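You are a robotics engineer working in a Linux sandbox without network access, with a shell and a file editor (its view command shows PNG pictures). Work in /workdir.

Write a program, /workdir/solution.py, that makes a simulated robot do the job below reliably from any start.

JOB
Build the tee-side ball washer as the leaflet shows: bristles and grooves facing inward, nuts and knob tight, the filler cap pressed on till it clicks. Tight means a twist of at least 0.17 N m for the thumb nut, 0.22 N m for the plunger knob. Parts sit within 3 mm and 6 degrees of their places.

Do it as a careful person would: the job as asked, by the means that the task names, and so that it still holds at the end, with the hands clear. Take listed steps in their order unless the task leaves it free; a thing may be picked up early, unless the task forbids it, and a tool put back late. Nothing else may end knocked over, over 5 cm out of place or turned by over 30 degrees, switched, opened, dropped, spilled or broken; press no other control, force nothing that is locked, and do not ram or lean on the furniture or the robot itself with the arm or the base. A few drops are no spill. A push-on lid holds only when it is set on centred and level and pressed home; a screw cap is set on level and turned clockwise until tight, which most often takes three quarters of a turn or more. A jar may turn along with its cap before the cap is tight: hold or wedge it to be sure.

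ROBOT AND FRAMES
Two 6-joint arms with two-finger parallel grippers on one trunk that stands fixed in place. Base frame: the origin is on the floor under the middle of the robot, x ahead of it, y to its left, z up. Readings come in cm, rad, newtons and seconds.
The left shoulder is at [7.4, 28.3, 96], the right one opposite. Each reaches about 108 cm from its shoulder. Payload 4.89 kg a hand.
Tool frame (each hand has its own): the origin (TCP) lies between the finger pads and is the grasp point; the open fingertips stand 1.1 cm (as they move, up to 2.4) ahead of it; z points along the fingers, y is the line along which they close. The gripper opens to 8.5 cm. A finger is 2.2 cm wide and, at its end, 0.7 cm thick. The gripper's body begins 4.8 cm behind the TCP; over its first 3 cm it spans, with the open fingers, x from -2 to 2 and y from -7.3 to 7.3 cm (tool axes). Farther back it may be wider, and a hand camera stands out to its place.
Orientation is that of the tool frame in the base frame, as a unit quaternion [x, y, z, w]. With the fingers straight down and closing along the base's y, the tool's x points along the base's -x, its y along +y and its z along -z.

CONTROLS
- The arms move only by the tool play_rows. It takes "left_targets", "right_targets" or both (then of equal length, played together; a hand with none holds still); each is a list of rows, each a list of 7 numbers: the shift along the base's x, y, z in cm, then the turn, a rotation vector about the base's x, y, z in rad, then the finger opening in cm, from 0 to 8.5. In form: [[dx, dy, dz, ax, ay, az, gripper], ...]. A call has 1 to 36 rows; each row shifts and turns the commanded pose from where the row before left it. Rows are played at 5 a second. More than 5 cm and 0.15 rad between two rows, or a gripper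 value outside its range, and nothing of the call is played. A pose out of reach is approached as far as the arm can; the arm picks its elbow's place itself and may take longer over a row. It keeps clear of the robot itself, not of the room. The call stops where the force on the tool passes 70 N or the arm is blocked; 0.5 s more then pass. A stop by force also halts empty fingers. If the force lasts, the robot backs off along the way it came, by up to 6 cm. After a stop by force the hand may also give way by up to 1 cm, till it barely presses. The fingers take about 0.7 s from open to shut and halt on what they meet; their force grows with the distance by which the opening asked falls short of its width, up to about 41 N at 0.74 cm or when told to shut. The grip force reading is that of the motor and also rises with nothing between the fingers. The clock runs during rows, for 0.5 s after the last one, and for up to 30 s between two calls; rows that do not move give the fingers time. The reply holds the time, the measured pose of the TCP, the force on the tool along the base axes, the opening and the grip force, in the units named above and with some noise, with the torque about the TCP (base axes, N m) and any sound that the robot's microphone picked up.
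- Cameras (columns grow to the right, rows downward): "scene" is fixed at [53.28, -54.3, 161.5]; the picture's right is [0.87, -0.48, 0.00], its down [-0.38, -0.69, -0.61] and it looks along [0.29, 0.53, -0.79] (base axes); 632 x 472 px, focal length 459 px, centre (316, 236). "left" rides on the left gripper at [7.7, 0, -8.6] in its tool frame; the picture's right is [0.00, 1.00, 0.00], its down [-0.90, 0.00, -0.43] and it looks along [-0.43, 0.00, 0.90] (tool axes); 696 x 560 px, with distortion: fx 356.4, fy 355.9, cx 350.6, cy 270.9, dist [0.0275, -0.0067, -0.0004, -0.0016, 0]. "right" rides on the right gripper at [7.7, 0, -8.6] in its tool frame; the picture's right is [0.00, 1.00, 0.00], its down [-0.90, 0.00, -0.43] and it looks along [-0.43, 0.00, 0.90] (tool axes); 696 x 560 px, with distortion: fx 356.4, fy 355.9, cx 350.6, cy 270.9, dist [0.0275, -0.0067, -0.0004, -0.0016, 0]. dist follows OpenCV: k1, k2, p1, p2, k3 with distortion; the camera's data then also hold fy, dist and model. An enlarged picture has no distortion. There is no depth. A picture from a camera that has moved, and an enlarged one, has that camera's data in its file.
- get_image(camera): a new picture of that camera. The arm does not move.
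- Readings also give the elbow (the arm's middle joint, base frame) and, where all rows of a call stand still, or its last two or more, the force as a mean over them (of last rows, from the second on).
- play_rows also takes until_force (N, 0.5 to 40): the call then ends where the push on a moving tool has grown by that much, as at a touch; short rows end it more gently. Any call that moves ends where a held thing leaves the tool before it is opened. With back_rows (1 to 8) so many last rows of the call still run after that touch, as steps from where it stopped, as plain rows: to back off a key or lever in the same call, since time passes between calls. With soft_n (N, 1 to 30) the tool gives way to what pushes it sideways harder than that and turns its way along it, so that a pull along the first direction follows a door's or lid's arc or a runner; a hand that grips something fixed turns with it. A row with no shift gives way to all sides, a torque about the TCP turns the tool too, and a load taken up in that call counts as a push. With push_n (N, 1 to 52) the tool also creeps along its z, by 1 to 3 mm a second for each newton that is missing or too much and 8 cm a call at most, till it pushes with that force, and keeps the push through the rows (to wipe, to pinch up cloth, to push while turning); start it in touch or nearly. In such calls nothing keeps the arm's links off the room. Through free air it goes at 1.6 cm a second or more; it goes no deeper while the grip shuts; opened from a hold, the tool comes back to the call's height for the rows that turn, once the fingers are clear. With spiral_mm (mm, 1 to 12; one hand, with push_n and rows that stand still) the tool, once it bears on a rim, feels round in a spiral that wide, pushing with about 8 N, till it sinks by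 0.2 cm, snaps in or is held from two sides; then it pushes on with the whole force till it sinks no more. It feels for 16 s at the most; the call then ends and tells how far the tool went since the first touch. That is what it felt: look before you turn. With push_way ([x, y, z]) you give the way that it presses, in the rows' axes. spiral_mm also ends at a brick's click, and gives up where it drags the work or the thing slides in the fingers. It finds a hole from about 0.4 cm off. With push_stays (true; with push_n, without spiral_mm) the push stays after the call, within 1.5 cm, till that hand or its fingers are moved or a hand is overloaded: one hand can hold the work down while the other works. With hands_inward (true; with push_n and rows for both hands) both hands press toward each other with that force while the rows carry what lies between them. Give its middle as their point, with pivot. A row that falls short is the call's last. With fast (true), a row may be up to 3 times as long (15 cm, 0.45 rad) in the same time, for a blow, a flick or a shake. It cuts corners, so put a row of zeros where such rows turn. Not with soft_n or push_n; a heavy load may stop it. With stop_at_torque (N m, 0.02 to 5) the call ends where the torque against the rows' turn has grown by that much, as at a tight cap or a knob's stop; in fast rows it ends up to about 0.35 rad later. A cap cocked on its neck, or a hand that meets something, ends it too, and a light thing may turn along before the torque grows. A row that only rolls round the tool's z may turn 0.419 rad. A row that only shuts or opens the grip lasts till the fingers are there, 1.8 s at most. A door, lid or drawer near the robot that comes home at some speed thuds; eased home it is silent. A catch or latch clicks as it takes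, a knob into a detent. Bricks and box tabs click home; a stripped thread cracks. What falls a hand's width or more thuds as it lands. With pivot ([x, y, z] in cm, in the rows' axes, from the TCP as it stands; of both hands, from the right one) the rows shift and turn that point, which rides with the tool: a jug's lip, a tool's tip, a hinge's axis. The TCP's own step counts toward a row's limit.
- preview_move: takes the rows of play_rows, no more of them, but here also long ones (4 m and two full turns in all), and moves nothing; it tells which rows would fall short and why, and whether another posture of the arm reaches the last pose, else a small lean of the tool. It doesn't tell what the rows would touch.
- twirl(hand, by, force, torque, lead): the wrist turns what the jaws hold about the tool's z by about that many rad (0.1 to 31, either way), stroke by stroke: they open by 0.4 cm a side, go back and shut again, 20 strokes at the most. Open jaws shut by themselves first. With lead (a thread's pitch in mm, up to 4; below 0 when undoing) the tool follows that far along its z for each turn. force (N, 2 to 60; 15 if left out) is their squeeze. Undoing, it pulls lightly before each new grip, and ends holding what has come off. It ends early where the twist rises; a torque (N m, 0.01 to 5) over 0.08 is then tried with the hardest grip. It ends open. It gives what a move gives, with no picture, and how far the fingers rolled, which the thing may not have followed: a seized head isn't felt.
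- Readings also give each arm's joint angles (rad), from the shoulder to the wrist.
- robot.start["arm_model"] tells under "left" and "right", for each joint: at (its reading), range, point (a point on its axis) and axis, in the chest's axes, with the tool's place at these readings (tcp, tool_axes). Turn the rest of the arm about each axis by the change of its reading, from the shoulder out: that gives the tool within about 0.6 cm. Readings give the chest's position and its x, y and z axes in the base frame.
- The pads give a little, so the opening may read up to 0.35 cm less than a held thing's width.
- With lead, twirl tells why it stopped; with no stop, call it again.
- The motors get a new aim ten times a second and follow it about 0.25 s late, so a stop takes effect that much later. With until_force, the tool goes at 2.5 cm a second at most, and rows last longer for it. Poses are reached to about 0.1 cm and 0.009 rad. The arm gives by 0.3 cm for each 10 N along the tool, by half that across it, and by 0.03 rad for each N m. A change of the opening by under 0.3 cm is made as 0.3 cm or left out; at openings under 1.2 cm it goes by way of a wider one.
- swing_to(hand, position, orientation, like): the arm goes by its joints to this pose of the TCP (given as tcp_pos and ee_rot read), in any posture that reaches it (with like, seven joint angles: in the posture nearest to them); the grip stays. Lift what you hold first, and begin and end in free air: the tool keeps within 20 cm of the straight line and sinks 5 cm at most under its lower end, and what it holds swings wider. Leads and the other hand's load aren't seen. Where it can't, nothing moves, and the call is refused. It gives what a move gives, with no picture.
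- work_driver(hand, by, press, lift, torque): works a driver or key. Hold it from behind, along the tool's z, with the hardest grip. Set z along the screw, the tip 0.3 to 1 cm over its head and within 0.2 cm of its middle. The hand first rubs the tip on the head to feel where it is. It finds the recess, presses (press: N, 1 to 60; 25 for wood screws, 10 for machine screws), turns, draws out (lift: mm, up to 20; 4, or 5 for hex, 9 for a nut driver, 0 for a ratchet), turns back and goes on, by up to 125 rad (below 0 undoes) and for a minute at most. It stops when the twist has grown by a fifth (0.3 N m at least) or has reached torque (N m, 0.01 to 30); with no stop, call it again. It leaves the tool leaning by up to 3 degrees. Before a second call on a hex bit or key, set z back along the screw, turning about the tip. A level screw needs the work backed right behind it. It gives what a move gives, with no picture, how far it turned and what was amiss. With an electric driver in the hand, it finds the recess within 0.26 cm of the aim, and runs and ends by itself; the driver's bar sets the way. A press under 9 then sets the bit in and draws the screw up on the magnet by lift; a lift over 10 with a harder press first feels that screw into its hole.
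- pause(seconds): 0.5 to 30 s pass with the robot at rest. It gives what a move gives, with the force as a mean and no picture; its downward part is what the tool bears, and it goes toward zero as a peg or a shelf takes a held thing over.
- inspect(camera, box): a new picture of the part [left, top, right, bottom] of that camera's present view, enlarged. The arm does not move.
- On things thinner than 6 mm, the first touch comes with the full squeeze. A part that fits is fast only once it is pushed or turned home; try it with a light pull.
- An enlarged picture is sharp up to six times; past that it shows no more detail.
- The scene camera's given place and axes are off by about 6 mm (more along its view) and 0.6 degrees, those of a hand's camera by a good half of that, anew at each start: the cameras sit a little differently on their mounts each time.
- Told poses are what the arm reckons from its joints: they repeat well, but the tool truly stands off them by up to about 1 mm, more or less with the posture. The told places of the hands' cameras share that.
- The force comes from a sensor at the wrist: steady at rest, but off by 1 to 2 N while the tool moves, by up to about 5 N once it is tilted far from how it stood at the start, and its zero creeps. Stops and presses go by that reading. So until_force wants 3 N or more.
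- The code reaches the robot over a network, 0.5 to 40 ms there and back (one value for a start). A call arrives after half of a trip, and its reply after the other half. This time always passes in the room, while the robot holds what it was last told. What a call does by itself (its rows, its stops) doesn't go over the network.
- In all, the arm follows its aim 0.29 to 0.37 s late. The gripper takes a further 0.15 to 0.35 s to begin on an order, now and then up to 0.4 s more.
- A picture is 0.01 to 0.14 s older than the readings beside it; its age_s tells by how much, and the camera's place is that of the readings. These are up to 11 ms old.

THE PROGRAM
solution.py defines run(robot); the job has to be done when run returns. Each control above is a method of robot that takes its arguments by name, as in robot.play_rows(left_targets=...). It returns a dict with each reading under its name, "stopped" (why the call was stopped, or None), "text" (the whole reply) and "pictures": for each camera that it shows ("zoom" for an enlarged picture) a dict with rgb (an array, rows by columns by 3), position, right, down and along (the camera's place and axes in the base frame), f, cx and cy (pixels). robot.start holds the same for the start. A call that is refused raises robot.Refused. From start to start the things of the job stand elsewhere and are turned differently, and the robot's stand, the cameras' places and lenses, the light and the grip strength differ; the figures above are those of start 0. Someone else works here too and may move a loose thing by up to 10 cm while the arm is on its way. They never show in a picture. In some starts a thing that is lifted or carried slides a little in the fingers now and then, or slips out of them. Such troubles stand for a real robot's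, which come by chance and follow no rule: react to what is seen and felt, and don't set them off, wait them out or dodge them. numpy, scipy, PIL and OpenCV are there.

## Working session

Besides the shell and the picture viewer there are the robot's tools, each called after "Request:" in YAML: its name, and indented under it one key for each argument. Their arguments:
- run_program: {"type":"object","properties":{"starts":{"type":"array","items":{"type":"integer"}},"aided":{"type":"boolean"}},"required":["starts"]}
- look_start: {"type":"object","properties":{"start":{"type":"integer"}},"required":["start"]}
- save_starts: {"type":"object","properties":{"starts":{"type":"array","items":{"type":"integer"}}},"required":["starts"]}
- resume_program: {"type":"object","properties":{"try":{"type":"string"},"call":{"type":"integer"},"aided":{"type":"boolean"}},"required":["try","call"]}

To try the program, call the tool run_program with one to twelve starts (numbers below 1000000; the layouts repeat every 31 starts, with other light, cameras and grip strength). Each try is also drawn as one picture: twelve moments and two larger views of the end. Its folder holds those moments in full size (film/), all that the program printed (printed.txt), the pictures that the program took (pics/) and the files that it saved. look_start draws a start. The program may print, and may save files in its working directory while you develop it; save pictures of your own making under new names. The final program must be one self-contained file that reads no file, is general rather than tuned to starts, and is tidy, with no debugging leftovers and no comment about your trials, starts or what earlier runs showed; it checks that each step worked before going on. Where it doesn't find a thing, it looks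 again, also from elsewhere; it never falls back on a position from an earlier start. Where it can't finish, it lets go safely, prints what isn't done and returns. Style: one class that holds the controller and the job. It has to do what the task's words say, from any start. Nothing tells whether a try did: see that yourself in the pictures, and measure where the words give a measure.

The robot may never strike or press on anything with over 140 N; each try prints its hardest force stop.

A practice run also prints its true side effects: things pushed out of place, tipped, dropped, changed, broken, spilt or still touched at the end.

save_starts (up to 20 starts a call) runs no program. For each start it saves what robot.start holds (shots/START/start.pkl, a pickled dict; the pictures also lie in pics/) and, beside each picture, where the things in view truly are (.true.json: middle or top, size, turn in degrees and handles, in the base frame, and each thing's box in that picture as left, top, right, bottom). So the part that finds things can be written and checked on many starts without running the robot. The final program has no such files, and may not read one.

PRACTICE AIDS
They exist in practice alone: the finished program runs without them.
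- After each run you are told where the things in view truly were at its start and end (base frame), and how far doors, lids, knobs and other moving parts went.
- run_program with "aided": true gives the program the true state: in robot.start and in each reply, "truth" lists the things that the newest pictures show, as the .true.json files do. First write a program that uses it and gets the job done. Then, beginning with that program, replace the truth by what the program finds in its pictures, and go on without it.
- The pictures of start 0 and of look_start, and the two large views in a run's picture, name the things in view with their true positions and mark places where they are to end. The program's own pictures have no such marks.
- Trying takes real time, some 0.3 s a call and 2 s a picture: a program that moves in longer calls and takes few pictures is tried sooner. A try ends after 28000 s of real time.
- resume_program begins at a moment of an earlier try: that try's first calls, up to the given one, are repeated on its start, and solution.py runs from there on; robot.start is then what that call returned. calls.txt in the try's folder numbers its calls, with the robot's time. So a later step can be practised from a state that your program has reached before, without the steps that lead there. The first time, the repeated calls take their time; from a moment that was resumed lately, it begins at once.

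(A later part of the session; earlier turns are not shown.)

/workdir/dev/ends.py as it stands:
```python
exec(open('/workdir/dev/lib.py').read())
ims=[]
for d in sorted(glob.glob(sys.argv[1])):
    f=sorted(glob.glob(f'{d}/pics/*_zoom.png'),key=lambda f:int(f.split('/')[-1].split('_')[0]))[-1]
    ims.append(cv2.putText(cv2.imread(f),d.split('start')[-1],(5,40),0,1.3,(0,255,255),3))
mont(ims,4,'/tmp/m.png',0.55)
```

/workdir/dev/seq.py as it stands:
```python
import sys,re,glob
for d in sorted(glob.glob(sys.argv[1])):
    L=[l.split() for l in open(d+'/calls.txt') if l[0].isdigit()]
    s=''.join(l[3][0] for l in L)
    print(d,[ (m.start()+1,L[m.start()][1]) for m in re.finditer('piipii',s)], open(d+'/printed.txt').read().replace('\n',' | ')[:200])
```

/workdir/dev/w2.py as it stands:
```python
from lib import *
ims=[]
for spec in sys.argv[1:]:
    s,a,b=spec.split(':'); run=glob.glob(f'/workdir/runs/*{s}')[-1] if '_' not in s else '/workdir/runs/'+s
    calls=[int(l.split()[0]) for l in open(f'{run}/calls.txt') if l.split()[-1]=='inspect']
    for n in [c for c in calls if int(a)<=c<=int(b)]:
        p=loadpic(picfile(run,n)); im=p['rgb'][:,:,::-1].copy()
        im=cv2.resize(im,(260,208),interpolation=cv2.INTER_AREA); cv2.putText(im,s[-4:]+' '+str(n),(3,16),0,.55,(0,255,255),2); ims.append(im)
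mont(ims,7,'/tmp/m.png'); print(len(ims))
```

Request:
run_program:
  starts: [1094,1111,1068,1069,1123,1125,1070,1072,1074,1075,1078,1079]

```text
start 1094: the program ran to its end; ended at 2225 s after 682 calls; force stops 0; side effects: none; picture: runs/051_start1094/film.png
truly, at the start (base frame, cm): washer tub middle [72.2, 19.3, 81.5], turned -87.0 degrees; brush strip middle [77.5, 48.8, 80.4], turned -84.0 degrees; brush strip middle [78.0, 43.9, 80.4], turned -84.0 degrees; brush strip middle [78.5, 38.9, 80.4], turned -84.0 degrees; brush strip middle [79.0, 33.9, 80.4], turned -84.0 degrees; guide rail middle [69.8, 49.1, 80.4], turned -84.0 degrees; guide rail middle [70.2, 44.6, 80.4], turned -84.0 degrees; ball paddle middle [71.1, 35.6, 82.8], turned -84.0 degrees; lid gasket middle [95.5, 20.8, 74.2], turned 96.0 degrees; washer cover middle [70.2, -0.8, 75.6], turned -92.0 degrees; splash bumper middle [88.2, -33.0, 74.4], turned -153.0 degrees; thumb nut middle [79.4, -10.1, 74.5], turned 155.0 degrees; thumb nut middle [64.0, -34.0, 74.5], turned 132.0 degrees; thumb nut middle [66.0, -17.3, 75.5], turned 127.0 degrees; thumb nut middle [61.3, -9.4, 74.5], turned 131.0 degrees; plunger knob middle [71.8, -34.9, 76.0], turned -150.0 degrees
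truly, at the end (base frame, cm): washer tub middle [67.9, 7.3, 81.5], turned -71.0 degrees; brush strip middle [65.3, 7.9, 81.2], turned 109.0 degrees; brush strip middle [66.2, 5.3, 81.2], turned 109.0 degrees; brush strip middle [69.6, 9.4, 81.2], turned -71.0 degrees; brush strip middle [70.5, 6.8, 81.2], turned -71.0 degrees; guide rail middle [66.8, 10.5, 81.2], turned 109.0 degrees; guide rail middle [69.0, 4.1, 81.2], turned -71.0 degrees; ball paddle middle [67.9, 7.2, 83.6], turned -69.0 degrees; lid gasket middle [67.9, 7.4, 86.0], turned -72.0 degrees; washer cover middle [68.0, 7.3, 87.8], turned -71.0 degrees; splash bumper middle [67.9, 7.1, 89.9], turned 110.0 degrees; thumb nut middle [65.8, 0.6, 88.3], turned 144.0 degrees; thumb nut middle [70.6, 12.9, 88.3], turned 150.0 degrees; thumb nut middle [73.5, 4.6, 88.3], turned 94.0 degrees; thumb nut middle [62.1, 11.4, 88.3], turned 46.0 degrees; plunger knob middle [67.9, 7.2, 92.4], turned -94.0 degrees
Trouble: the cover is not where it was
Trouble: stopped in row 3 (right hand): the held thing left the tool; the commanded pose is now the measured one
Trouble: stopped in row 12 (right hand): the held thing left the tool; the commanded pose is now the measured one
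The ball washer is built.

start 1111: the program ran to its end; ended at 2195 s after 675 calls; force stops 0; side effects: none; picture: runs/051_start1111/film.png
truly, at the start (base frame, cm): washer tub middle [85.7, 10.8, 81.5], turned 3.0 degrees; brush strip middle [84.6, 37.3, 80.4], turned -90.0 degrees; brush strip middle [84.6, 32.3, 80.4], turned -90.0 degrees; brush strip middle [84.6, 27.3, 80.4], turned -90.0 degrees; brush strip middle [84.6, 22.3, 80.4], turned -90.0 degrees; guide rail middle [77.0, 38.4, 80.4], turned -90.0 degrees; guide rail middle [77.0, 33.9, 80.4], turned -90.0 degrees; ball paddle middle [76.9, 24.9, 82.8], turned -90.0 degrees; lid gasket middle [90.3, -5.8, 74.9], turned -25.0 degrees; washer cover middle [69.2, -12.1, 75.6], turned -169.0 degrees; splash bumper middle [64.6, -23.2, 75.2], turned -171.0 degrees; thumb nut middle [72.0, 4.0, 74.5], turned -141.0 degrees; thumb nut middle [60.9, -30.3, 74.5], turned 123.0 degrees; thumb nut middle [86.7, -34.4, 75.5], turned 5.0 degrees; thumb nut middle [97.6, -20.6, 74.5], turned -94.0 degrees; plunger knob middle [101.2, -34.4, 76.0], turned 64.0 degrees
truly, at the end (base frame, cm): washer tub middle [71.0, 7.5, 81.5], turned -33.0 degrees; brush strip middle [68.6, 6.3, 81.2], turned 147.0 degrees; brush strip middle [70.9, 4.8, 81.2], turned 147.0 degrees; brush strip middle [71.2, 10.1, 81.2], turned -33.0 degrees; brush strip middle [73.4, 8.7, 81.2], turned -33.0 degrees; guide rail middle [68.2, 9.3, 81.2], turned 147.0 degrees; guide rail middle [73.9, 5.6, 81.2], turned -33.0 degrees; ball paddle middle [71.1, 7.4, 83.6], turned -32.0 degrees; lid gasket middle [71.0, 7.5, 86.0], turned -33.0 degrees; washer cover middle [71.1, 7.5, 87.8], turned -33.0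 degrees; splash bumper middle [71.1, 7.4, 89.9], turned 147.0 degrees; thumb nut middle [64.0, 7.0, 88.3], turned 175.0 degrees; thumb nut middle [77.1, 8.8, 88.3], turned 140.0 degrees; thumb nut middle [69.7, 13.5, 88.3], turned 21.0 degrees; thumb nut middle [73.6, 0.8, 88.3], turned -2.0 degrees; plunger knob middle [71.1, 7.4, 92.4], turned 29.0 degrees
Trouble: stopped in row 6 (right hand): the held thing left the tool; the commanded pose is now the measured one
Trouble: the thumb nut is not where it was
Trouble: stopped in row 3 (left hand): the held thing left the tool; the commanded pose is now the measured one
The ball washer is built.

start 1068: the program ran to its end; ended at 1775 s after 523 calls; force stops 0; side effects: none; picture: runs/051_start1068/film.png
truly, at the start (base frame, cm): washer tub middle [81.3, -1.5, 81.5], turned -92.0 degrees; brush strip middle [76.7, 28.7, 80.4], turned -74.0 degrees; brush strip middle [78.1, 23.9, 80.4], turned -74.0 degrees; brush strip middle [79.5, 19.0, 80.4], turned -74.0 degrees; brush strip middle [80.8, 14.2, 80.4], turned -74.0 degrees; guide rail middle [69.1, 27.5, 80.4], turned -74.0 degrees; guide rail middle [70.3, 23.2, 80.4], turned -74.0 degrees; ball paddle middle [72.8, 14.5, 82.8], turned -74.0 degrees; lid gasket middle [96.3, 2.2, 74.2], turned 98.0 degrees; washer cover middle [65.7, -11.8, 75.6], turned 6.0 degrees; splash bumper middle [83.9, -50.0, 74.9], turned 165.0 degrees; thumb nut middle [77.6, -28.4, 74.5], turned 41.0 degrees; thumb nut middle [83.7, -36.0, 75.5], turned -54.0 degrees; thumb nut middle [105.0, -28.2, 74.5], turned 115.0 degrees; thumb nut middle [66.6, -23.6, 74.5], turned 118.0 degrees; plunger knob middle [63.2, -45.7, 76.0], turned -105.0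 degrees
truly, at the end (base frame, cm): washer tub middle [69.9, -4.5, 81.5], turned -92.0 degrees; brush strip middle [67.6, -3.1, 81.2], turned 88.0 degrees; brush strip middle [67.5, -5.8, 81.2], turned 88.0 degrees; brush strip middle [72.2, -3.2, 81.2], turned -92.0 degrees; brush strip middle [72.2, -6.0, 81.2], turned -92.0 degrees; guide rail middle [70.0, -1.1, 81.2], turned 88.0 degrees; guide rail middle [69.8, -7.9, 81.2], turned -92.0 degrees; ball paddle middle [69.9, -4.6, 83.6], turned -91.0 degrees; lid gasket middle [70.0, -4.5, 86.0], turned -92.0 degrees; washer cover middle [70.0, -4.5, 87.8], turned -92.0 degrees; splash bumper middle [69.8, -4.6, 89.9], turned -94.0 degrees; thumb nut middle [74.5, -0.3, 88.3], turned 61.0 degrees; thumb nut middle [74.1, -9.1, 88.3], turned -54.0 degrees; thumb nut middle [65.5, -10.1, 88.3], turned 108.0 degrees; thumb nut middle [65.9, 1.3, 88.3], turned 124.0 degrees; plunger knob middle [69.9, -4.6, 92.4], turned -118.0 degrees
The ball washer is built.

start 1069: the program ran to its end; ended at 1813 s after 542 calls; force stops 0; side effects: none; picture: runs/051_start1069/film.png
truly, at the start (base frame, cm): washer tub middle [79.3, 18.4, 81.5], turned -100.0 degrees; brush strip middle [83.8, 53.6, 80.4], turned -69.0 degrees; brush strip middle [85.6, 48.9, 80.4], turned -69.0 degrees; brush strip middle [87.4, 44.2, 80.4], turned -69.0 degrees; brush strip middle [89.1, 39.6, 80.4], turned -69.0 degrees; guide rail middle [76.3, 51.8, 80.4], turned -69.0 degrees; guide rail middle [77.9, 47.6, 80.4], turned -69.0 degrees; ball paddle middle [81.1, 39.2, 82.8], turned -69.0 degrees; lid gasket middle [95.7, 17.2, 74.2], turned -98.0 degrees; washer cover middle [68.4, 0.3, 75.6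], turned 152.0 degrees; splash bumper middle [97.8, -31.6, 74.4], turned -171.0 degrees; thumb nut middle [101.8, -12.2, 74.5], turned 147.0 degrees; thumb nut middle [72.4, -29.3, 74.8], turned 150.0 degrees; thumb nut middle [62.9, -12.6, 74.5], turned 125.0 degrees; thumb nut middle [80.6, -33.4, 74.5], turned -5.0 degrees; plunger knob middle [87.8, 5.4, 76.0], turned 96.0 degrees
truly, at the end (base frame, cm): washer tub middle [69.3, 8.0, 81.5], turned -81.0 degrees; brush strip middle [66.8, 8.9, 81.2], turned 99.0 degrees; brush strip middle [67.2, 6.3, 81.2], turned 99.0 degrees; brush strip middle [71.4, 9.7, 81.2], turned -81.0 degrees; brush strip middle [71.8, 6.9, 81.2], turned -81.0 degrees; guide rail middle [69.8, 4.6, 81.2], turned -81.0 degrees; ball paddle middle [69.3, 8.0, 83.6], turned -80.0 degrees; lid gasket middle [69.4, 7.9, 86.0], turned -81.0 degrees; washer cover middle [69.3, 7.9, 87.8], turned -81.0 degrees; splash bumper middle [69.3, 7.9, 89.9], turned -81.0 degrees; thumb nut middle [66.0, 1.7, 88.3], turned 154.0 degrees; thumb nut middle [64.3, 12.9, 88.3], turned -89.0 degrees; thumb nut middle [74.3, 4.3, 88.3], turned 125.0 degrees; thumb nut middle [72.9, 13.0, 88.3], turned -5.0 degrees; plunger knob middle [69.3, 8.0, 92.4], turned 61.0 degrees; filler cap middle [65.8, 7.3, 88.5], turned -148.0 degrees
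The ball washer is built.

start 1123: the program ran to its end; ended at 2022 s after 617 calls; force stops 0; side effects: none; picture: runs/051_start1123/film.png
truly, at the start (base frame, cm): washer tub middle [73.7, 13.2, 81.5], turned 78.0 degrees; brush strip middle [88.8, 46.7, 80.4], turned -114.0 degrees; brush strip middle [86.7, 42.1, 80.4], turned -114.0 degrees; brush strip middle [84.7, 37.6, 80.4], turned -114.0 degrees; brush strip middle [82.6, 33.0, 80.4], turned -114.0 degrees; guide rail middle [82.2, 50.8, 80.4], turned -114.0 degrees; guide rail middle [80.4, 46.7, 80.4], turned -114.0 degrees; ball paddle middle [76.7, 38.5, 82.8], turned -114.0 degrees; lid gasket middle [90.0, 16.0, 74.2], turned -100.0 degrees; washer cover middle [65.6, -4.0, 75.6], turned -172.0 degrees; splash bumper middle [69.2, -15.3, 75.4], turned -21.0 degrees; thumb nut middle [84.0, -34.8, 74.5], turned -98.0 degrees; thumb nut middle [93.0, -13.1, 75.0], turned -30.0 degrees; thumb nut middle [99.0, -24.2, 74.5], turned 101.0 degrees; thumb nut middle [80.5, -19.1, 75.5], turned -39.0 degrees; plunger knob middle [70.6, -34.0, 76.0], turned -61.0 degrees
truly, at the end (base frame, cm): washer tub middle [69.0, 7.9, 81.5], turned 96.0 degrees; brush strip middle [71.5, 6.7, 81.2], turned -84.0 degrees; brush strip middle [71.2, 9.4, 81.2], turned -84.0 degrees; brush strip middle [66.9, 6.3, 81.2], turned 96.0 degrees; brush strip middle [66.6, 9.0, 81.2], turned 96.0 degrees; guide rail middle [69.4, 4.5, 81.2], turned -85.0 degrees; guide rail middle [68.6, 11.3, 81.2], turned 96.0 degrees; ball paddle middle [69.0, 7.9, 83.6], turned 98.0 degrees; lid gasket middle [69.0, 7.8, 86.0], turned 95.0 degrees; washer cover middle [69.0, 7.9, 87.8], turned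 96.0 degrees; splash bumper middle [69.0, 8.0, 89.9], turned 96.0 degrees; thumb nut middle [73.8, 2.6, 88.3], turned -88.0 degrees; thumb nut middle [72.7, 13.9, 88.3], turned -48.0 degrees; thumb nut middle [65.1, 3.1, 88.3], turned 72.0 degrees; thumb nut middle [64.2, 11.8, 88.3], turned -14.0 degrees; plunger knob middle [69.0, 7.9, 92.4], turned -38.0 degrees
Trouble: the tub did not slide freely
Trouble: the cover is not where it was
The ball washer is built.

start 1125: the program ran to its end; ended at 2001 s after 624 calls; force stops 0; side effects: none; picture: runs/051_start1125/film.png
truly, at the start (base frame, cm): washer tub middle [72.2, 19.3, 81.5], turned -87.0 degrees; brush strip middle [77.5, 48.8, 80.4], turned -84.0 degrees; brush strip middle [78.0, 43.9, 80.4], turned -84.0 degrees; brush strip middle [78.5, 38.9, 80.4], turned -84.0 degrees; brush strip middle [79.0, 33.9, 80.4], turned -84.0 degrees; guide rail middle [69.8, 49.1, 80.4], turned -84.0 degrees; guide rail middle [70.2, 44.6, 80.4], turned -84.0 degrees; ball paddle middle [71.1, 35.6, 82.8], turned -84.0 degrees; lid gasket middle [95.5, 20.8, 74.2], turned 96.0 degrees; washer cover middle [70.2, -0.8, 75.6], turned -92.0 degrees; splash bumper middle [88.2, -33.0, 74.4], turned -153.0 degrees; thumb nut middle [79.4, -10.1, 74.5], turned 155.0 degrees; thumb nut middle [64.0, -34.0, 74.5], turned 132.0 degrees; thumb nut middle [66.0, -17.3, 75.5], turned 127.0 degrees; thumb nut middle [61.3, -9.4, 74.5], turned 131.0 degrees; plunger knob middle [71.8, -34.9, 76.0], turned -150.0 degrees
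truly, at the end (base frame, cm): washer tub middle [67.1, 10.5, 81.5], turned -73.0 degrees; brush strip middle [68.9, 12.5, 81.2], turned -73.0 degrees; brush strip middle [69.6, 9.9, 81.2], turned -73.0 degrees; guide rail middle [66.1, 13.8, 81.2], turned 106.0 degrees; guide rail middle [68.1, 7.2, 81.2], turned -73.0 degrees; ball paddle middle [67.1, 10.5, 83.6], turned -71.0 degrees; lid gasket middle [67.1, 10.4, 86.0], turned -74.0 degrees; washer cover middle [67.2, 10.4, 87.8], turned -73.0 degrees; splash bumper middle [67.1, 10.4, 89.9], turned 108.0 degrees; thumb nut middle [72.5, 7.5, 88.3], turned 135.0 degrees; thumb nut middle [70.0, 16.0, 88.3], turned 149.0 degrees; thumb nut middle [64.7, 3.8, 88.3], turned 71.0 degrees; thumb nut middle [61.4, 14.7, 88.3], turned 133.0 degrees; plunger knob middle [67.1, 10.5, 92.4], turned -99.0 degrees; filler cap middle [63.8, 9.4, 88.5], turned 54.0 degrees; brush block middle [74.6, 41.0, 76.0], turned -84.0 degrees
Trouble: the thumb nut is not where it was
The ball washer is built.

start 1070: the program ran to its end; ended at 1920 s after 558 calls; force stops 0; side effects: none; picture: runs/051_start1070/film.png
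truly, at the start (base frame, cm): washer tub middle [79.0, 5.3, 81.5], turned 80.0 degrees; brush strip middle [84.2, 37.2, 80.4], turned -112.0 degrees; brush strip middle [82.3, 32.6, 80.4], turned -112.0 degrees; brush strip middle [80.4, 27.9, 80.4], turned -112.0 degrees; brush strip middle [78.6, 23.3, 80.4], turned -112.0 degrees; guide rail middle [77.4, 41.0, 80.4], turned -112.0 degrees; guide rail middle [75.8, 36.8, 80.4], turned -112.0 degrees; ball paddle middle [72.4, 28.5, 82.8], turned -112.0 degrees; lid gasket middle [96.3, -12.8, 74.9], turned -62.0 degrees; washer cover middle [73.7, -13.1, 75.6], turned 76.0 degrees; splash bumper middle [101.9, -41.5, 74.4], turned -71.0 degrees; thumb nut middle [75.0, -43.3, 74.5], turned 50.0 degrees; thumb nut middle [82.2, -27.0, 75.5], turned -127.0 degrees; thumb nut middle [84.9, -44.5, 74.5], turned 118.0 degrees; thumb nut middle [62.1, 4.2, 74.5], turned 135.0 degrees; plunger knob middle [103.8, -26.6, 76.0], turned -180.0 degrees
truly, at the end (base frame, cm): washer tub middle [73.5, 1.1, 81.5], turned 90.0 degrees; brush strip middle [75.8, -0.3, 81.2], turned -90.0 degrees; brush strip middle [75.8, 2.4, 81.2], turned -90.0 degrees; brush strip middle [71.1, -0.3, 81.2], turned 90.0 degrees; brush strip middle [71.1, 2.4, 81.2], turned 90.0 degrees; guide rail middle [73.5, -2.4, 81.2], turned -90.0 degrees; guide rail middle [73.4, 4.5, 81.2], turned 89.0 degrees; ball paddle middle [73.5, 1.1, 83.6], turned 91.0 degrees; lid gasket middle [73.4, 1.0, 86.0], turned 90.0 degrees; washer cover middle [73.5, 1.1, 87.8], turned 90.0 degrees; splash bumper middle [73.5, 1.0, 89.9], turned -91.0 degrees; thumb nut middle [77.7, -4.7, 88.3], turned 69.0 degrees; thumb nut middle [69.1, 5.5, 88.3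], turned -109.0 degrees; thumb nut middle [77.7, 6.7, 88.3], turned 135.0 degrees; thumb nut middle [69.1, -3.3, 88.3], turned 114.0 degrees; plunger knob middle [73.6, 1.1, 92.4], turned -161.0 degrees
Trouble: the gasket is not where it was
The ball washer is built.

start 1072: the program ran to its end; ended at 1819 s after 549 calls; force stops 0; side effects: none; picture: runs/051_start1072/film.png
truly, at the start (base frame, cm): washer tub middle [81.1, 4.7, 81.5], turned 86.0 degrees; brush strip middle [84.9, 42.2, 80.4], turned -92.0 degrees; brush strip middle [84.7, 37.2, 80.4], turned -91.0 degrees; brush strip middle [84.6, 32.2, 80.4], turned -91.0 degrees; brush strip middle [84.5, 27.2, 80.4], turned -91.0 degrees; guide rail middle [77.2, 43.4, 80.4], turned -91.0 degrees; guide rail middle [77.1, 38.9, 80.4], turned -91.0 degrees; ball paddle middle [76.9, 29.9, 82.8], turned -91.0 degrees; lid gasket middle [95.6, -11.9, 75.0], turned 175.0 degrees; washer cover middle [69.5, -12.0, 75.6], turned 168.0 degrees; splash bumper middle [79.3, -46.0, 74.4], turned 156.0 degrees; thumb nut middle [80.4, -8.0, 74.5], turned -43.0 degrees; thumb nut middle [70.8, -22.7, 74.5], turned 26.0 degrees; thumb nut middle [86.4, -24.2, 74.8], turned 150.0 degrees; thumb nut middle [63.3, -38.7, 74.5], turned -143.0 degrees; plunger knob middle [98.8, -35.7, 76.0], turned -60.0 degrees
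truly, at the end (base frame, cm): washer tub middle [69.1, 5.8, 81.5], turned 85.0 degrees; brush strip middle [71.6, 7.0, 81.2], turned -95.0 degrees; brush strip middle [66.7, 4.6, 81.2], turned 85.0 degrees; brush strip middle [67.0, 7.4, 81.2], turned 85.0 degrees; guide rail middle [68.9, 2.4, 81.2], turned -95.0 degrees; guide rail middle [69.4, 9.2, 81.2], turned 85.0 degrees; ball paddle middle [69.1, 5.7, 83.6], turned -93.0 degrees; lid gasket middle [69.2, 5.9, 86.0], turned 85.0 degrees; washer cover middle [69.0, 5.8, 87.8], turned 85.0 degrees; splash bumper middle [69.1, 5.8, 89.9], turned -94.0 degrees; thumb nut middle [64.4, 1.8, 88.3], turned -60.0 degrees; thumb nut middle [72.8, -0.2, 88.3], turned -57.0 degrees; thumb nut middle [73.8, 11.2, 88.3], turned 78.0 degrees; thumb nut middle [65.1, 10.6, 88.3], turned -138.0 degrees; plunger knob middle [69.1, 5.7, 92.4], turned -46.0 degrees; filler cap middle [72.6, 5.5, 88.5], turned -119.0 degrees
Trouble: stopped in row 6 (right hand): the held thing left the tool; the commanded pose is now the measured one
The ball washer is built.

start 1074: the program ran to its end; ended at 3701 s after 1274 calls; force stops 0; side effects: none; picture: runs/051_start1074/film.png
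truly, at the start (base frame, cm): washer tub middle [67.9, 5.4, 81.5], turned -111.0 degrees; brush strip middle [81.1, 37.1, 80.4], turned -120.0 degrees; brush strip middle [78.6, 32.7, 80.4], turned -120.0 degrees; brush strip middle [76.2, 28.4, 80.4], turned -120.0 degrees; brush strip middle [73.7, 24.1, 80.4], turned -120.0 degrees; guide rail middle [74.9, 41.7, 80.4], turned -120.0 degrees; guide rail middle [72.7, 37.8, 80.4], turned -120.0 degrees; ball paddle middle [68.3, 30.0, 82.8], turned -120.0 degrees; lid gasket middle [90.8, 5.1, 74.2], turned 123.0 degrees; washer cover middle [70.0, -14.4, 75.6], turned -72.0 degrees; splash bumper middle [83.7, -28.0, 75.4], turned 137.0 degrees; thumb nut middle [79.3, -42.8, 74.5], turned -41.0 degrees; thumb nut middle [65.5, -35.9, 75.1], turned -85.0 degrees; thumb nut middle [70.6, -45.1, 74.5], turned -40.0 degrees; thumb nut middle [85.6, -42.2, 74.5], turned -160.0 degrees; plunger knob middle [100.5, -25.7, 76.0], turned -20.0 degrees
truly, at the end (base frame, cm): washer tub middle [67.9, 5.4, 81.5], turned -111.0 degrees; brush strip middle [70.5, 5.8, 81.2], turned -111.0 degrees; brush strip middle [69.6, 3.3, 81.2], turned -111.0 degrees; brush strip middle [66.2, 7.5, 81.2], turned 69.0 degrees; guide rail middle [69.0, 8.6, 81.2], turned 68.0 degrees; guide rail middle [66.8, 2.2, 81.2], turned -111.0 degrees; ball paddle middle [67.9, 5.4, 83.6], turned -108.0 degrees; lid gasket middle [67.9, 5.3, 86.0], turned -111.0 degrees; washer cover middle [68.0, 5.4, 87.8], turned -110.0 degrees; splash bumper middle [68.0, 5.4, 89.9], turned -110.0 degrees; thumb nut middle [66.0, 12.2, 88.3], turned -6.0 degrees; thumb nut middle [61.9, 1.5, 88.3], turned -13.0 degrees; thumb nut middle [70.5,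 -0.3, 88.3], turned -27.0 degrees; thumb nut middle [73.6, 7.9, 88.3], turned -148.0 degrees; plunger knob middle [68.0, 5.4, 92.4], turned 124.0 degrees; filler cap middle [64.7, 6.7, 88.5], turned 26.0 degrees
Trouble: stopped in row 11 (left hand): the held thing left the tool; the commanded pose is now the measured one
Trouble: stopped in row 5 (left hand): the held thing left the tool; the commanded pose is now the measured one
Trouble: no grip is found for the brush strip
Trouble: stopped in row 1 (left hand): the held thing left the tool; the commanded pose is now the measured one
Trouble: no grip is found for the brush strip
Trouble: stopped in row 4 (left hand): the held thing left the tool; the commanded pose is now the measured one
Trouble: stopped in row 8 (right hand): the held thing left the tool; the commanded pose is now the measured one
Trouble: stopped in row 10 (right hand): the held thing left the tool; the commanded pose is now the measured one
The ball washer is built.

start 1075: the program ran to its end; ended at 2045 s after 632 calls; force stops 0; side effects: none; picture: runs/051_start1075/film.png
truly, at the start (base frame, cm): washer tub middle [87.7, 19.4, 81.5], turned 175.0 degrees; brush strip middle [79.7, 49.1, 80.4], turned -67.0 degrees; brush strip middle [81.7, 44.5, 80.4], turned -67.0 degrees; brush strip middle [83.6, 39.9, 80.4], turned -67.0 degrees; brush strip middle [85.6, 35.3, 80.4], turned -67.0 degrees; guide rail middle [72.3, 47.0, 80.4], turned -67.0 degrees; guide rail middle [74.0, 42.9, 80.4], turned -67.0 degrees; ball paddle middle [77.5, 34.6, 82.8], turned -67.0 degrees; lid gasket middle [93.3, -5.3, 75.3], turned 162.0 degrees; washer cover middle [65.4, -4.6, 75.6], turned -86.0 degrees; splash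 bumper middle [84.1, 8.1, 74.4], turned 176.0 degrees; thumb nut middle [97.9, -19.4, 74.5], turned -104.0 degrees; thumb nut middle [78.7, -23.9, 75.5], turned 14.0 degrees; thumb nut middle [85.0, -25.7, 75.5], turned 174.0 degrees; thumb nut middle [61.5, -31.6, 74.5], turned 13.0 degrees; plunger knob middle [82.9, -17.3, 77.0], turned -117.0 degrees
truly, at the end (base frame, cm): washer tub middle [69.8, 6.0, 81.5], turned 169.0 degrees; brush strip middle [70.8, 3.5, 81.2], turned 169.0 degrees; brush strip middle [68.1, 4.0, 81.2], turned 169.0 degrees; guide rail middle [73.2, 5.3, 81.2], turned -11.0 degrees; guide rail middle [66.5, 6.6, 81.2], turned 170.0 degrees; ball paddle middle [69.9, 6.0, 83.6], turned -10.0 degrees; lid gasket middle [69.8, 5.9, 86.0], turned 169.0 degrees; washer cover middle [69.8, 5.9, 87.8], turned 169.0 degrees; splash bumper middle [69.8, 5.9, 89.9], turned 170.0 degrees; thumb nut middle [65.0, 11.2, 88.3], turned -101.0 degrees; thumb nut middle [76.2, 9.1, 88.3], turned 34.0 degrees; thumb nut middle [64.7, 2.5, 88.3], turned 178.0 degrees; thumb nut middle [73.4, 0.8, 88.3], turned 12.0 degrees; plunger knob middle [69.9, 6.0, 92.4], turned -97.0 degrees; filler cap middle [70.5, 9.4, 88.5], turned -90.0 degrees
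Trouble: stopped in row 1 (right hand): the held thing left the tool; the commanded pose is now the measured one
The ball washer is built.

start 1078: the program ran to its end; ended at 1785 s after 531 calls; force stops 0; side effects: none; picture: runs/051_start1078/film.png
truly, at the start (base frame, cm): washer tub middle [80.7, 5.2, 81.5], turned -85.0 degrees; brush strip middle [74.4, 42.3, 80.4], turned -60.0 degrees; brush strip middle [76.9, 37.9, 80.4], turned -60.0 degrees; brush strip middle [79.5, 33.6, 80.4], turned -60.0 degrees; brush strip middle [82.0, 29.3, 80.4], turned -60.0 degrees; guide rail middle [67.3, 39.3, 80.4], turned -60.0 degrees; guide rail middle [69.6, 35.4, 80.4], turned -60.0 degrees; ball paddle middle [74.1, 27.6, 82.8], turned -60.0 degrees; lid gasket middle [99.0, -17.2, 74.8], turned -82.0 degrees; washer cover middle [69.5, -11.9, 75.6], turned -95.0 degrees; splash bumper middle [82.9, -11.0, 75.2], turned 36.0 degrees; thumb nut middle [100.3, -33.7, 74.5], turned 62.0 degrees; thumb nut middle [85.1, -37.2, 75.5], turned -14.0 degrees; thumb nut middle [90.9, -45.9, 74.5], turned 78.0 degrees; thumb nut middle [79.3, -21.4, 74.5], turned 164.0 degrees; plunger knob middle [74.9, -43.1, 76.0], turned -110.0 degrees
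truly, at the end (base frame, cm): washer tub middle [67.0, 7.4, 81.5], turned -86.0 degrees; brush strip middle [64.8, 5.8, 81.2], turned 94.0 degrees; brush strip middle [69.3, 8.8, 81.2], turned -86.0 degrees; brush strip middle [69.4, 6.2, 81.2], turned -86.0 degrees; guide rail middle [66.9, 10.8, 81.2], turned 94.0 degrees; guide rail middle [67.3, 4.0, 81.2], turned -86.0 degrees; ball paddle middle [67.1, 7.5, 83.6], turned 95.0 degrees; lid gasket middle [67.0, 7.3, 86.0], turned -86.0 degrees; washer cover middle [67.1, 7.4, 87.8], turned -86.0 degrees; splash bumper middle [67.1, 7.6, 89.9], turned -87.0 degrees; thumb nut middle [63.3, 1.4, 88.3], turned 72.0 degrees; thumb nut middle [71.7, 3.3, 88.3], turned -19.0 degrees; thumb nut middle [71.1, 12.1, 88.3], turned 93.0 degrees; thumb nut middle [62.5, 12.8, 88.3], turned -101.0 degrees; plunger knob middle [67.1, 7.5, 92.4], turned -95.0 degrees; filler cap middle [63.6, 7.2, 88.5], turned 165.0 degrees
The ball washer is built.

start 1079: the program ran to its end; ended at 1859 s after 562 calls; force stops 0; side effects: none; picture: runs/051_start1079/film.png
truly, at the start (base frame, cm): washer tub middle [95.3, 13.3, 81.5], turned -6.0 degrees; brush strip middle [80.5, 41.0, 80.4], turned -105.0 degrees; brush strip middle [79.2, 36.1, 80.4], turned -105.0 degrees; brush strip middle [78.0, 31.3, 80.4], turned -105.0 degrees; brush strip middle [76.7, 26.5, 80.4], turned -105.0 degrees; guide rail middle [73.4, 43.9, 80.4], turned -105.0 degrees; guide rail middle [72.2, 39.5, 80.4], turned -105.0 degrees; ball paddle middle [69.9, 30.8, 82.8], turned -105.0 degrees; lid gasket middle [96.5, -11.0, 74.9], turned -76.0 degrees; washer cover middle [73.4, 13.3, 75.6], turned -18.0 degrees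; splash bumper middle [67.4, -11.7, 74.4], turned 114.0 degrees; thumb nut middle [72.6, -18.7, 74.5], turned 16.0 degrees; thumb nut middle [70.1, -0.3, 74.5], turned -6.0 degrees; thumb nut middle [72.3, -47.5, 74.5], turned 45.0 degrees; thumb nut middle [84.8, -47.4, 74.5], turned -158.0 degrees; plunger knob middle [80.4, -26.4, 77.0], turned -49.0 degrees
truly, at the end (base frame, cm): washer tub middle [72.0, 3.7, 81.5], turned -5.0 degrees; brush strip middle [70.4, 1.5, 81.2], turned 175.0 degrees; brush strip middle [73.2, 1.3, 81.2], turned 175.0 degrees; brush strip middle [70.9, 6.1, 81.2], turned -5.0 degrees; guide rail middle [68.6, 3.9, 81.2], turned 174.0 degrees; guide rail middle [75.4, 3.4, 81.2], turned -5.0 degrees; ball paddle middle [72.0, 3.7, 83.6], turned -3.0 degrees; lid gasket middle [72.1, 3.8, 86.0], turned -5.0 degrees; washer cover middle [72.0, 3.8, 87.8], turned -5.0 degrees; splash bumper middle [72.0, 3.8, 89.9], turned -5.0 degrees; thumb nut middle [76.8, 7.7, 88.3], turned 35.0 degrees; thumb nut middle [66.0, 0.0, 88.3], turned 20.0 degrees; thumb nut middle [68.0, 8.5, 88.3], turned 50.0 degrees; thumb nut middle [77.3, -1.0, 88.3], turned -151.0 degrees; plunger knob middle [72.0, 3.8, 92.4], turned -46.0 degrees; filler cap middle [71.7, 0.3, 88.5], turned 152.0 degrees
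The ball washer is built.
```

```bash
cd /workdir && cmp solution.py dev/solution_051.py && python dev/ends.py 'runs/051*' && cp /tmp/m.png /tmp/ends.png; python dev/seq.py 'runs/051*' | cut -c1-260
```

```text
runs/051_start1068 [(1, '2.6')] The ball washer is built. | 
runs/051_start1069 [(1, '2.5')] The ball washer is built. | 
runs/051_start1070 [(1, '2.3'), (220, '498.3')] Trouble: the gasket is not where it was | The ball washer is built. | 
runs/051_start1072 [(1, '2.5'), (457, '1471.2')] Trouble: stopped in row 6 (right hand): the held thing left the tool; the commanded pose is now the measured one | The ball washer is built. | 
runs/051_start1074 [(1, '2.8'), (42, '107.1'), (84, '238.2'), (363, '947.3'), (425, '1097.5'), (630, '1683.1'), (782, '1992.2'), (978, '2807.5'), (1192, '3396.4')] Trouble: stopped in row 11 (left hand): the held thing left the tool; the commanded pose is now 
runs/051_start1075 [(1, '2.6'), (431, '1370.8')] Trouble: stopped in row 1 (right hand): the held thing left the tool; the commanded pose is now the measured one | The ball washer is built. | 
runs/051_start1078 [(1, '2.6')] The ball washer is built. | 
runs/051_start1079 [(1, '2.2')] The ball washer is built. | 
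runs/051_start1094 [(1, '2.0'), (43, '123.4'), (334, '879.5'), (559, '1770.6')] Trouble: the cover is not where it was | Trouble: stopped in row 3 (right hand): the held thing left the tool; the commanded pose is now the measured one | Trouble: stopped in row 
runs/051_start1111 [(1, '2.5'), (245, '523.9'), (305, '686.6'), (370, '957.4')] Trouble: stopped in row 6 (right hand): the held thing left the tool; the commanded pose is now the measured one | Trouble: the thumb nut is not where it was | Trouble: stopped in 
runs/051_start1123 [(1, '2.2'), (69, '192.6'), (255, '559.2')] Trouble: the tub did not slide freely | Trouble: the cover is not where it was | The ball washer is built. | 
runs/051_start1125 [(1, '2.6'), (269, '577.6')] Trouble: the thumb nut is not where it was | The ball washer is built. | 
```

View /tmp/ends.png

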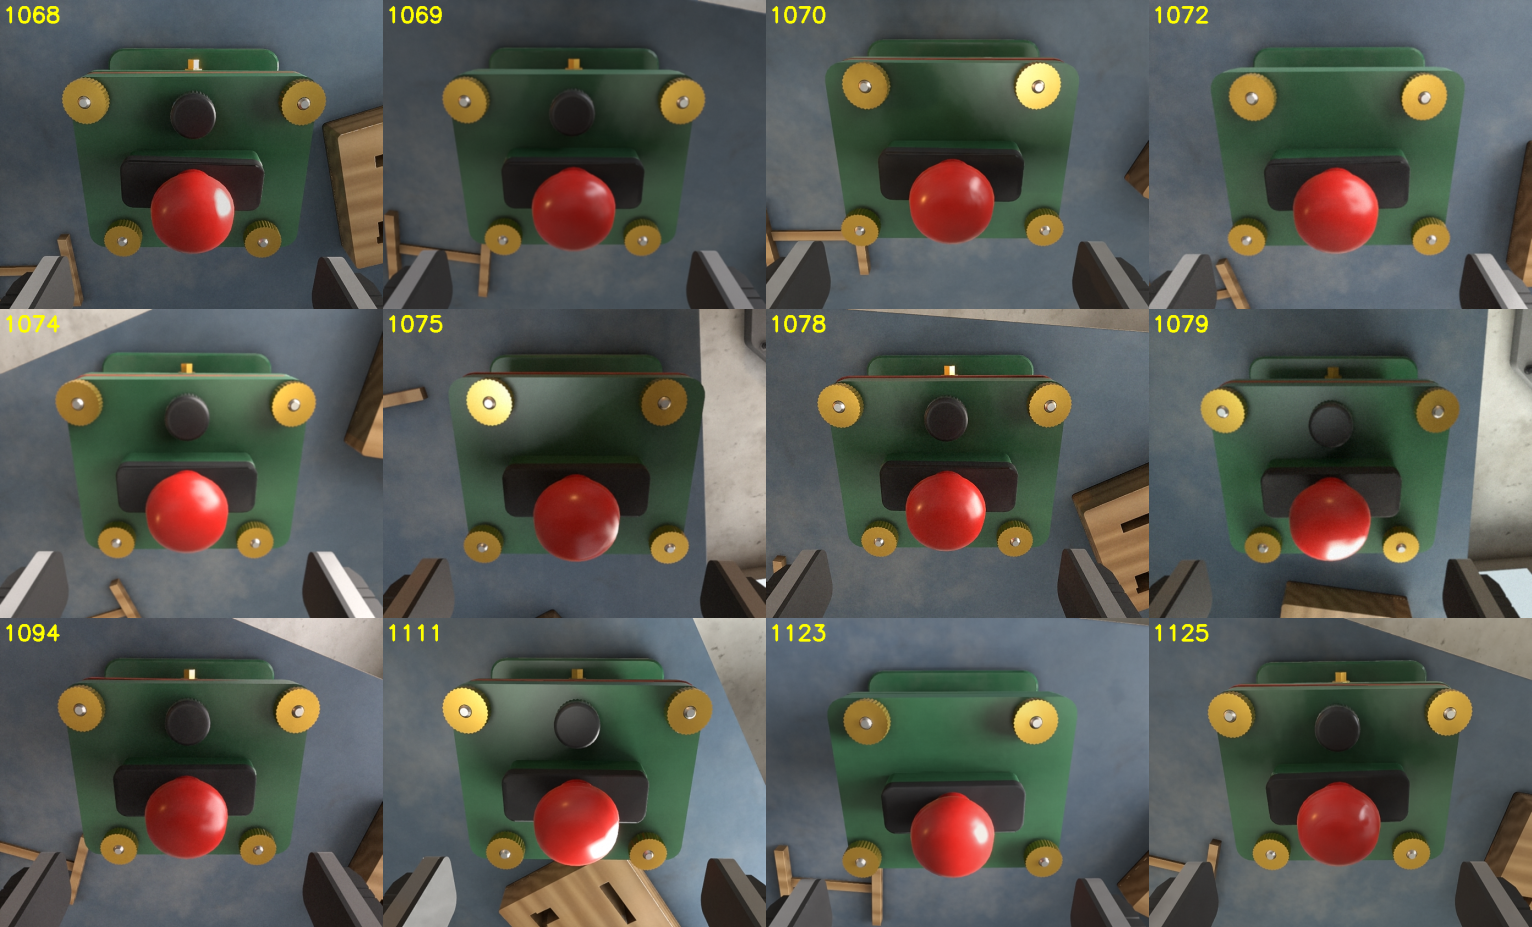

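```bash
cd /workdir/dev && python w2.py 051_start1070:495:560 051_start1123:555:620 && cp /tmp/m.png /tmp/caps.png; python w2.py 051_start1074:30:365 && cp /tmp/m.png /tmp/s1.png
```

```text
31
129
```

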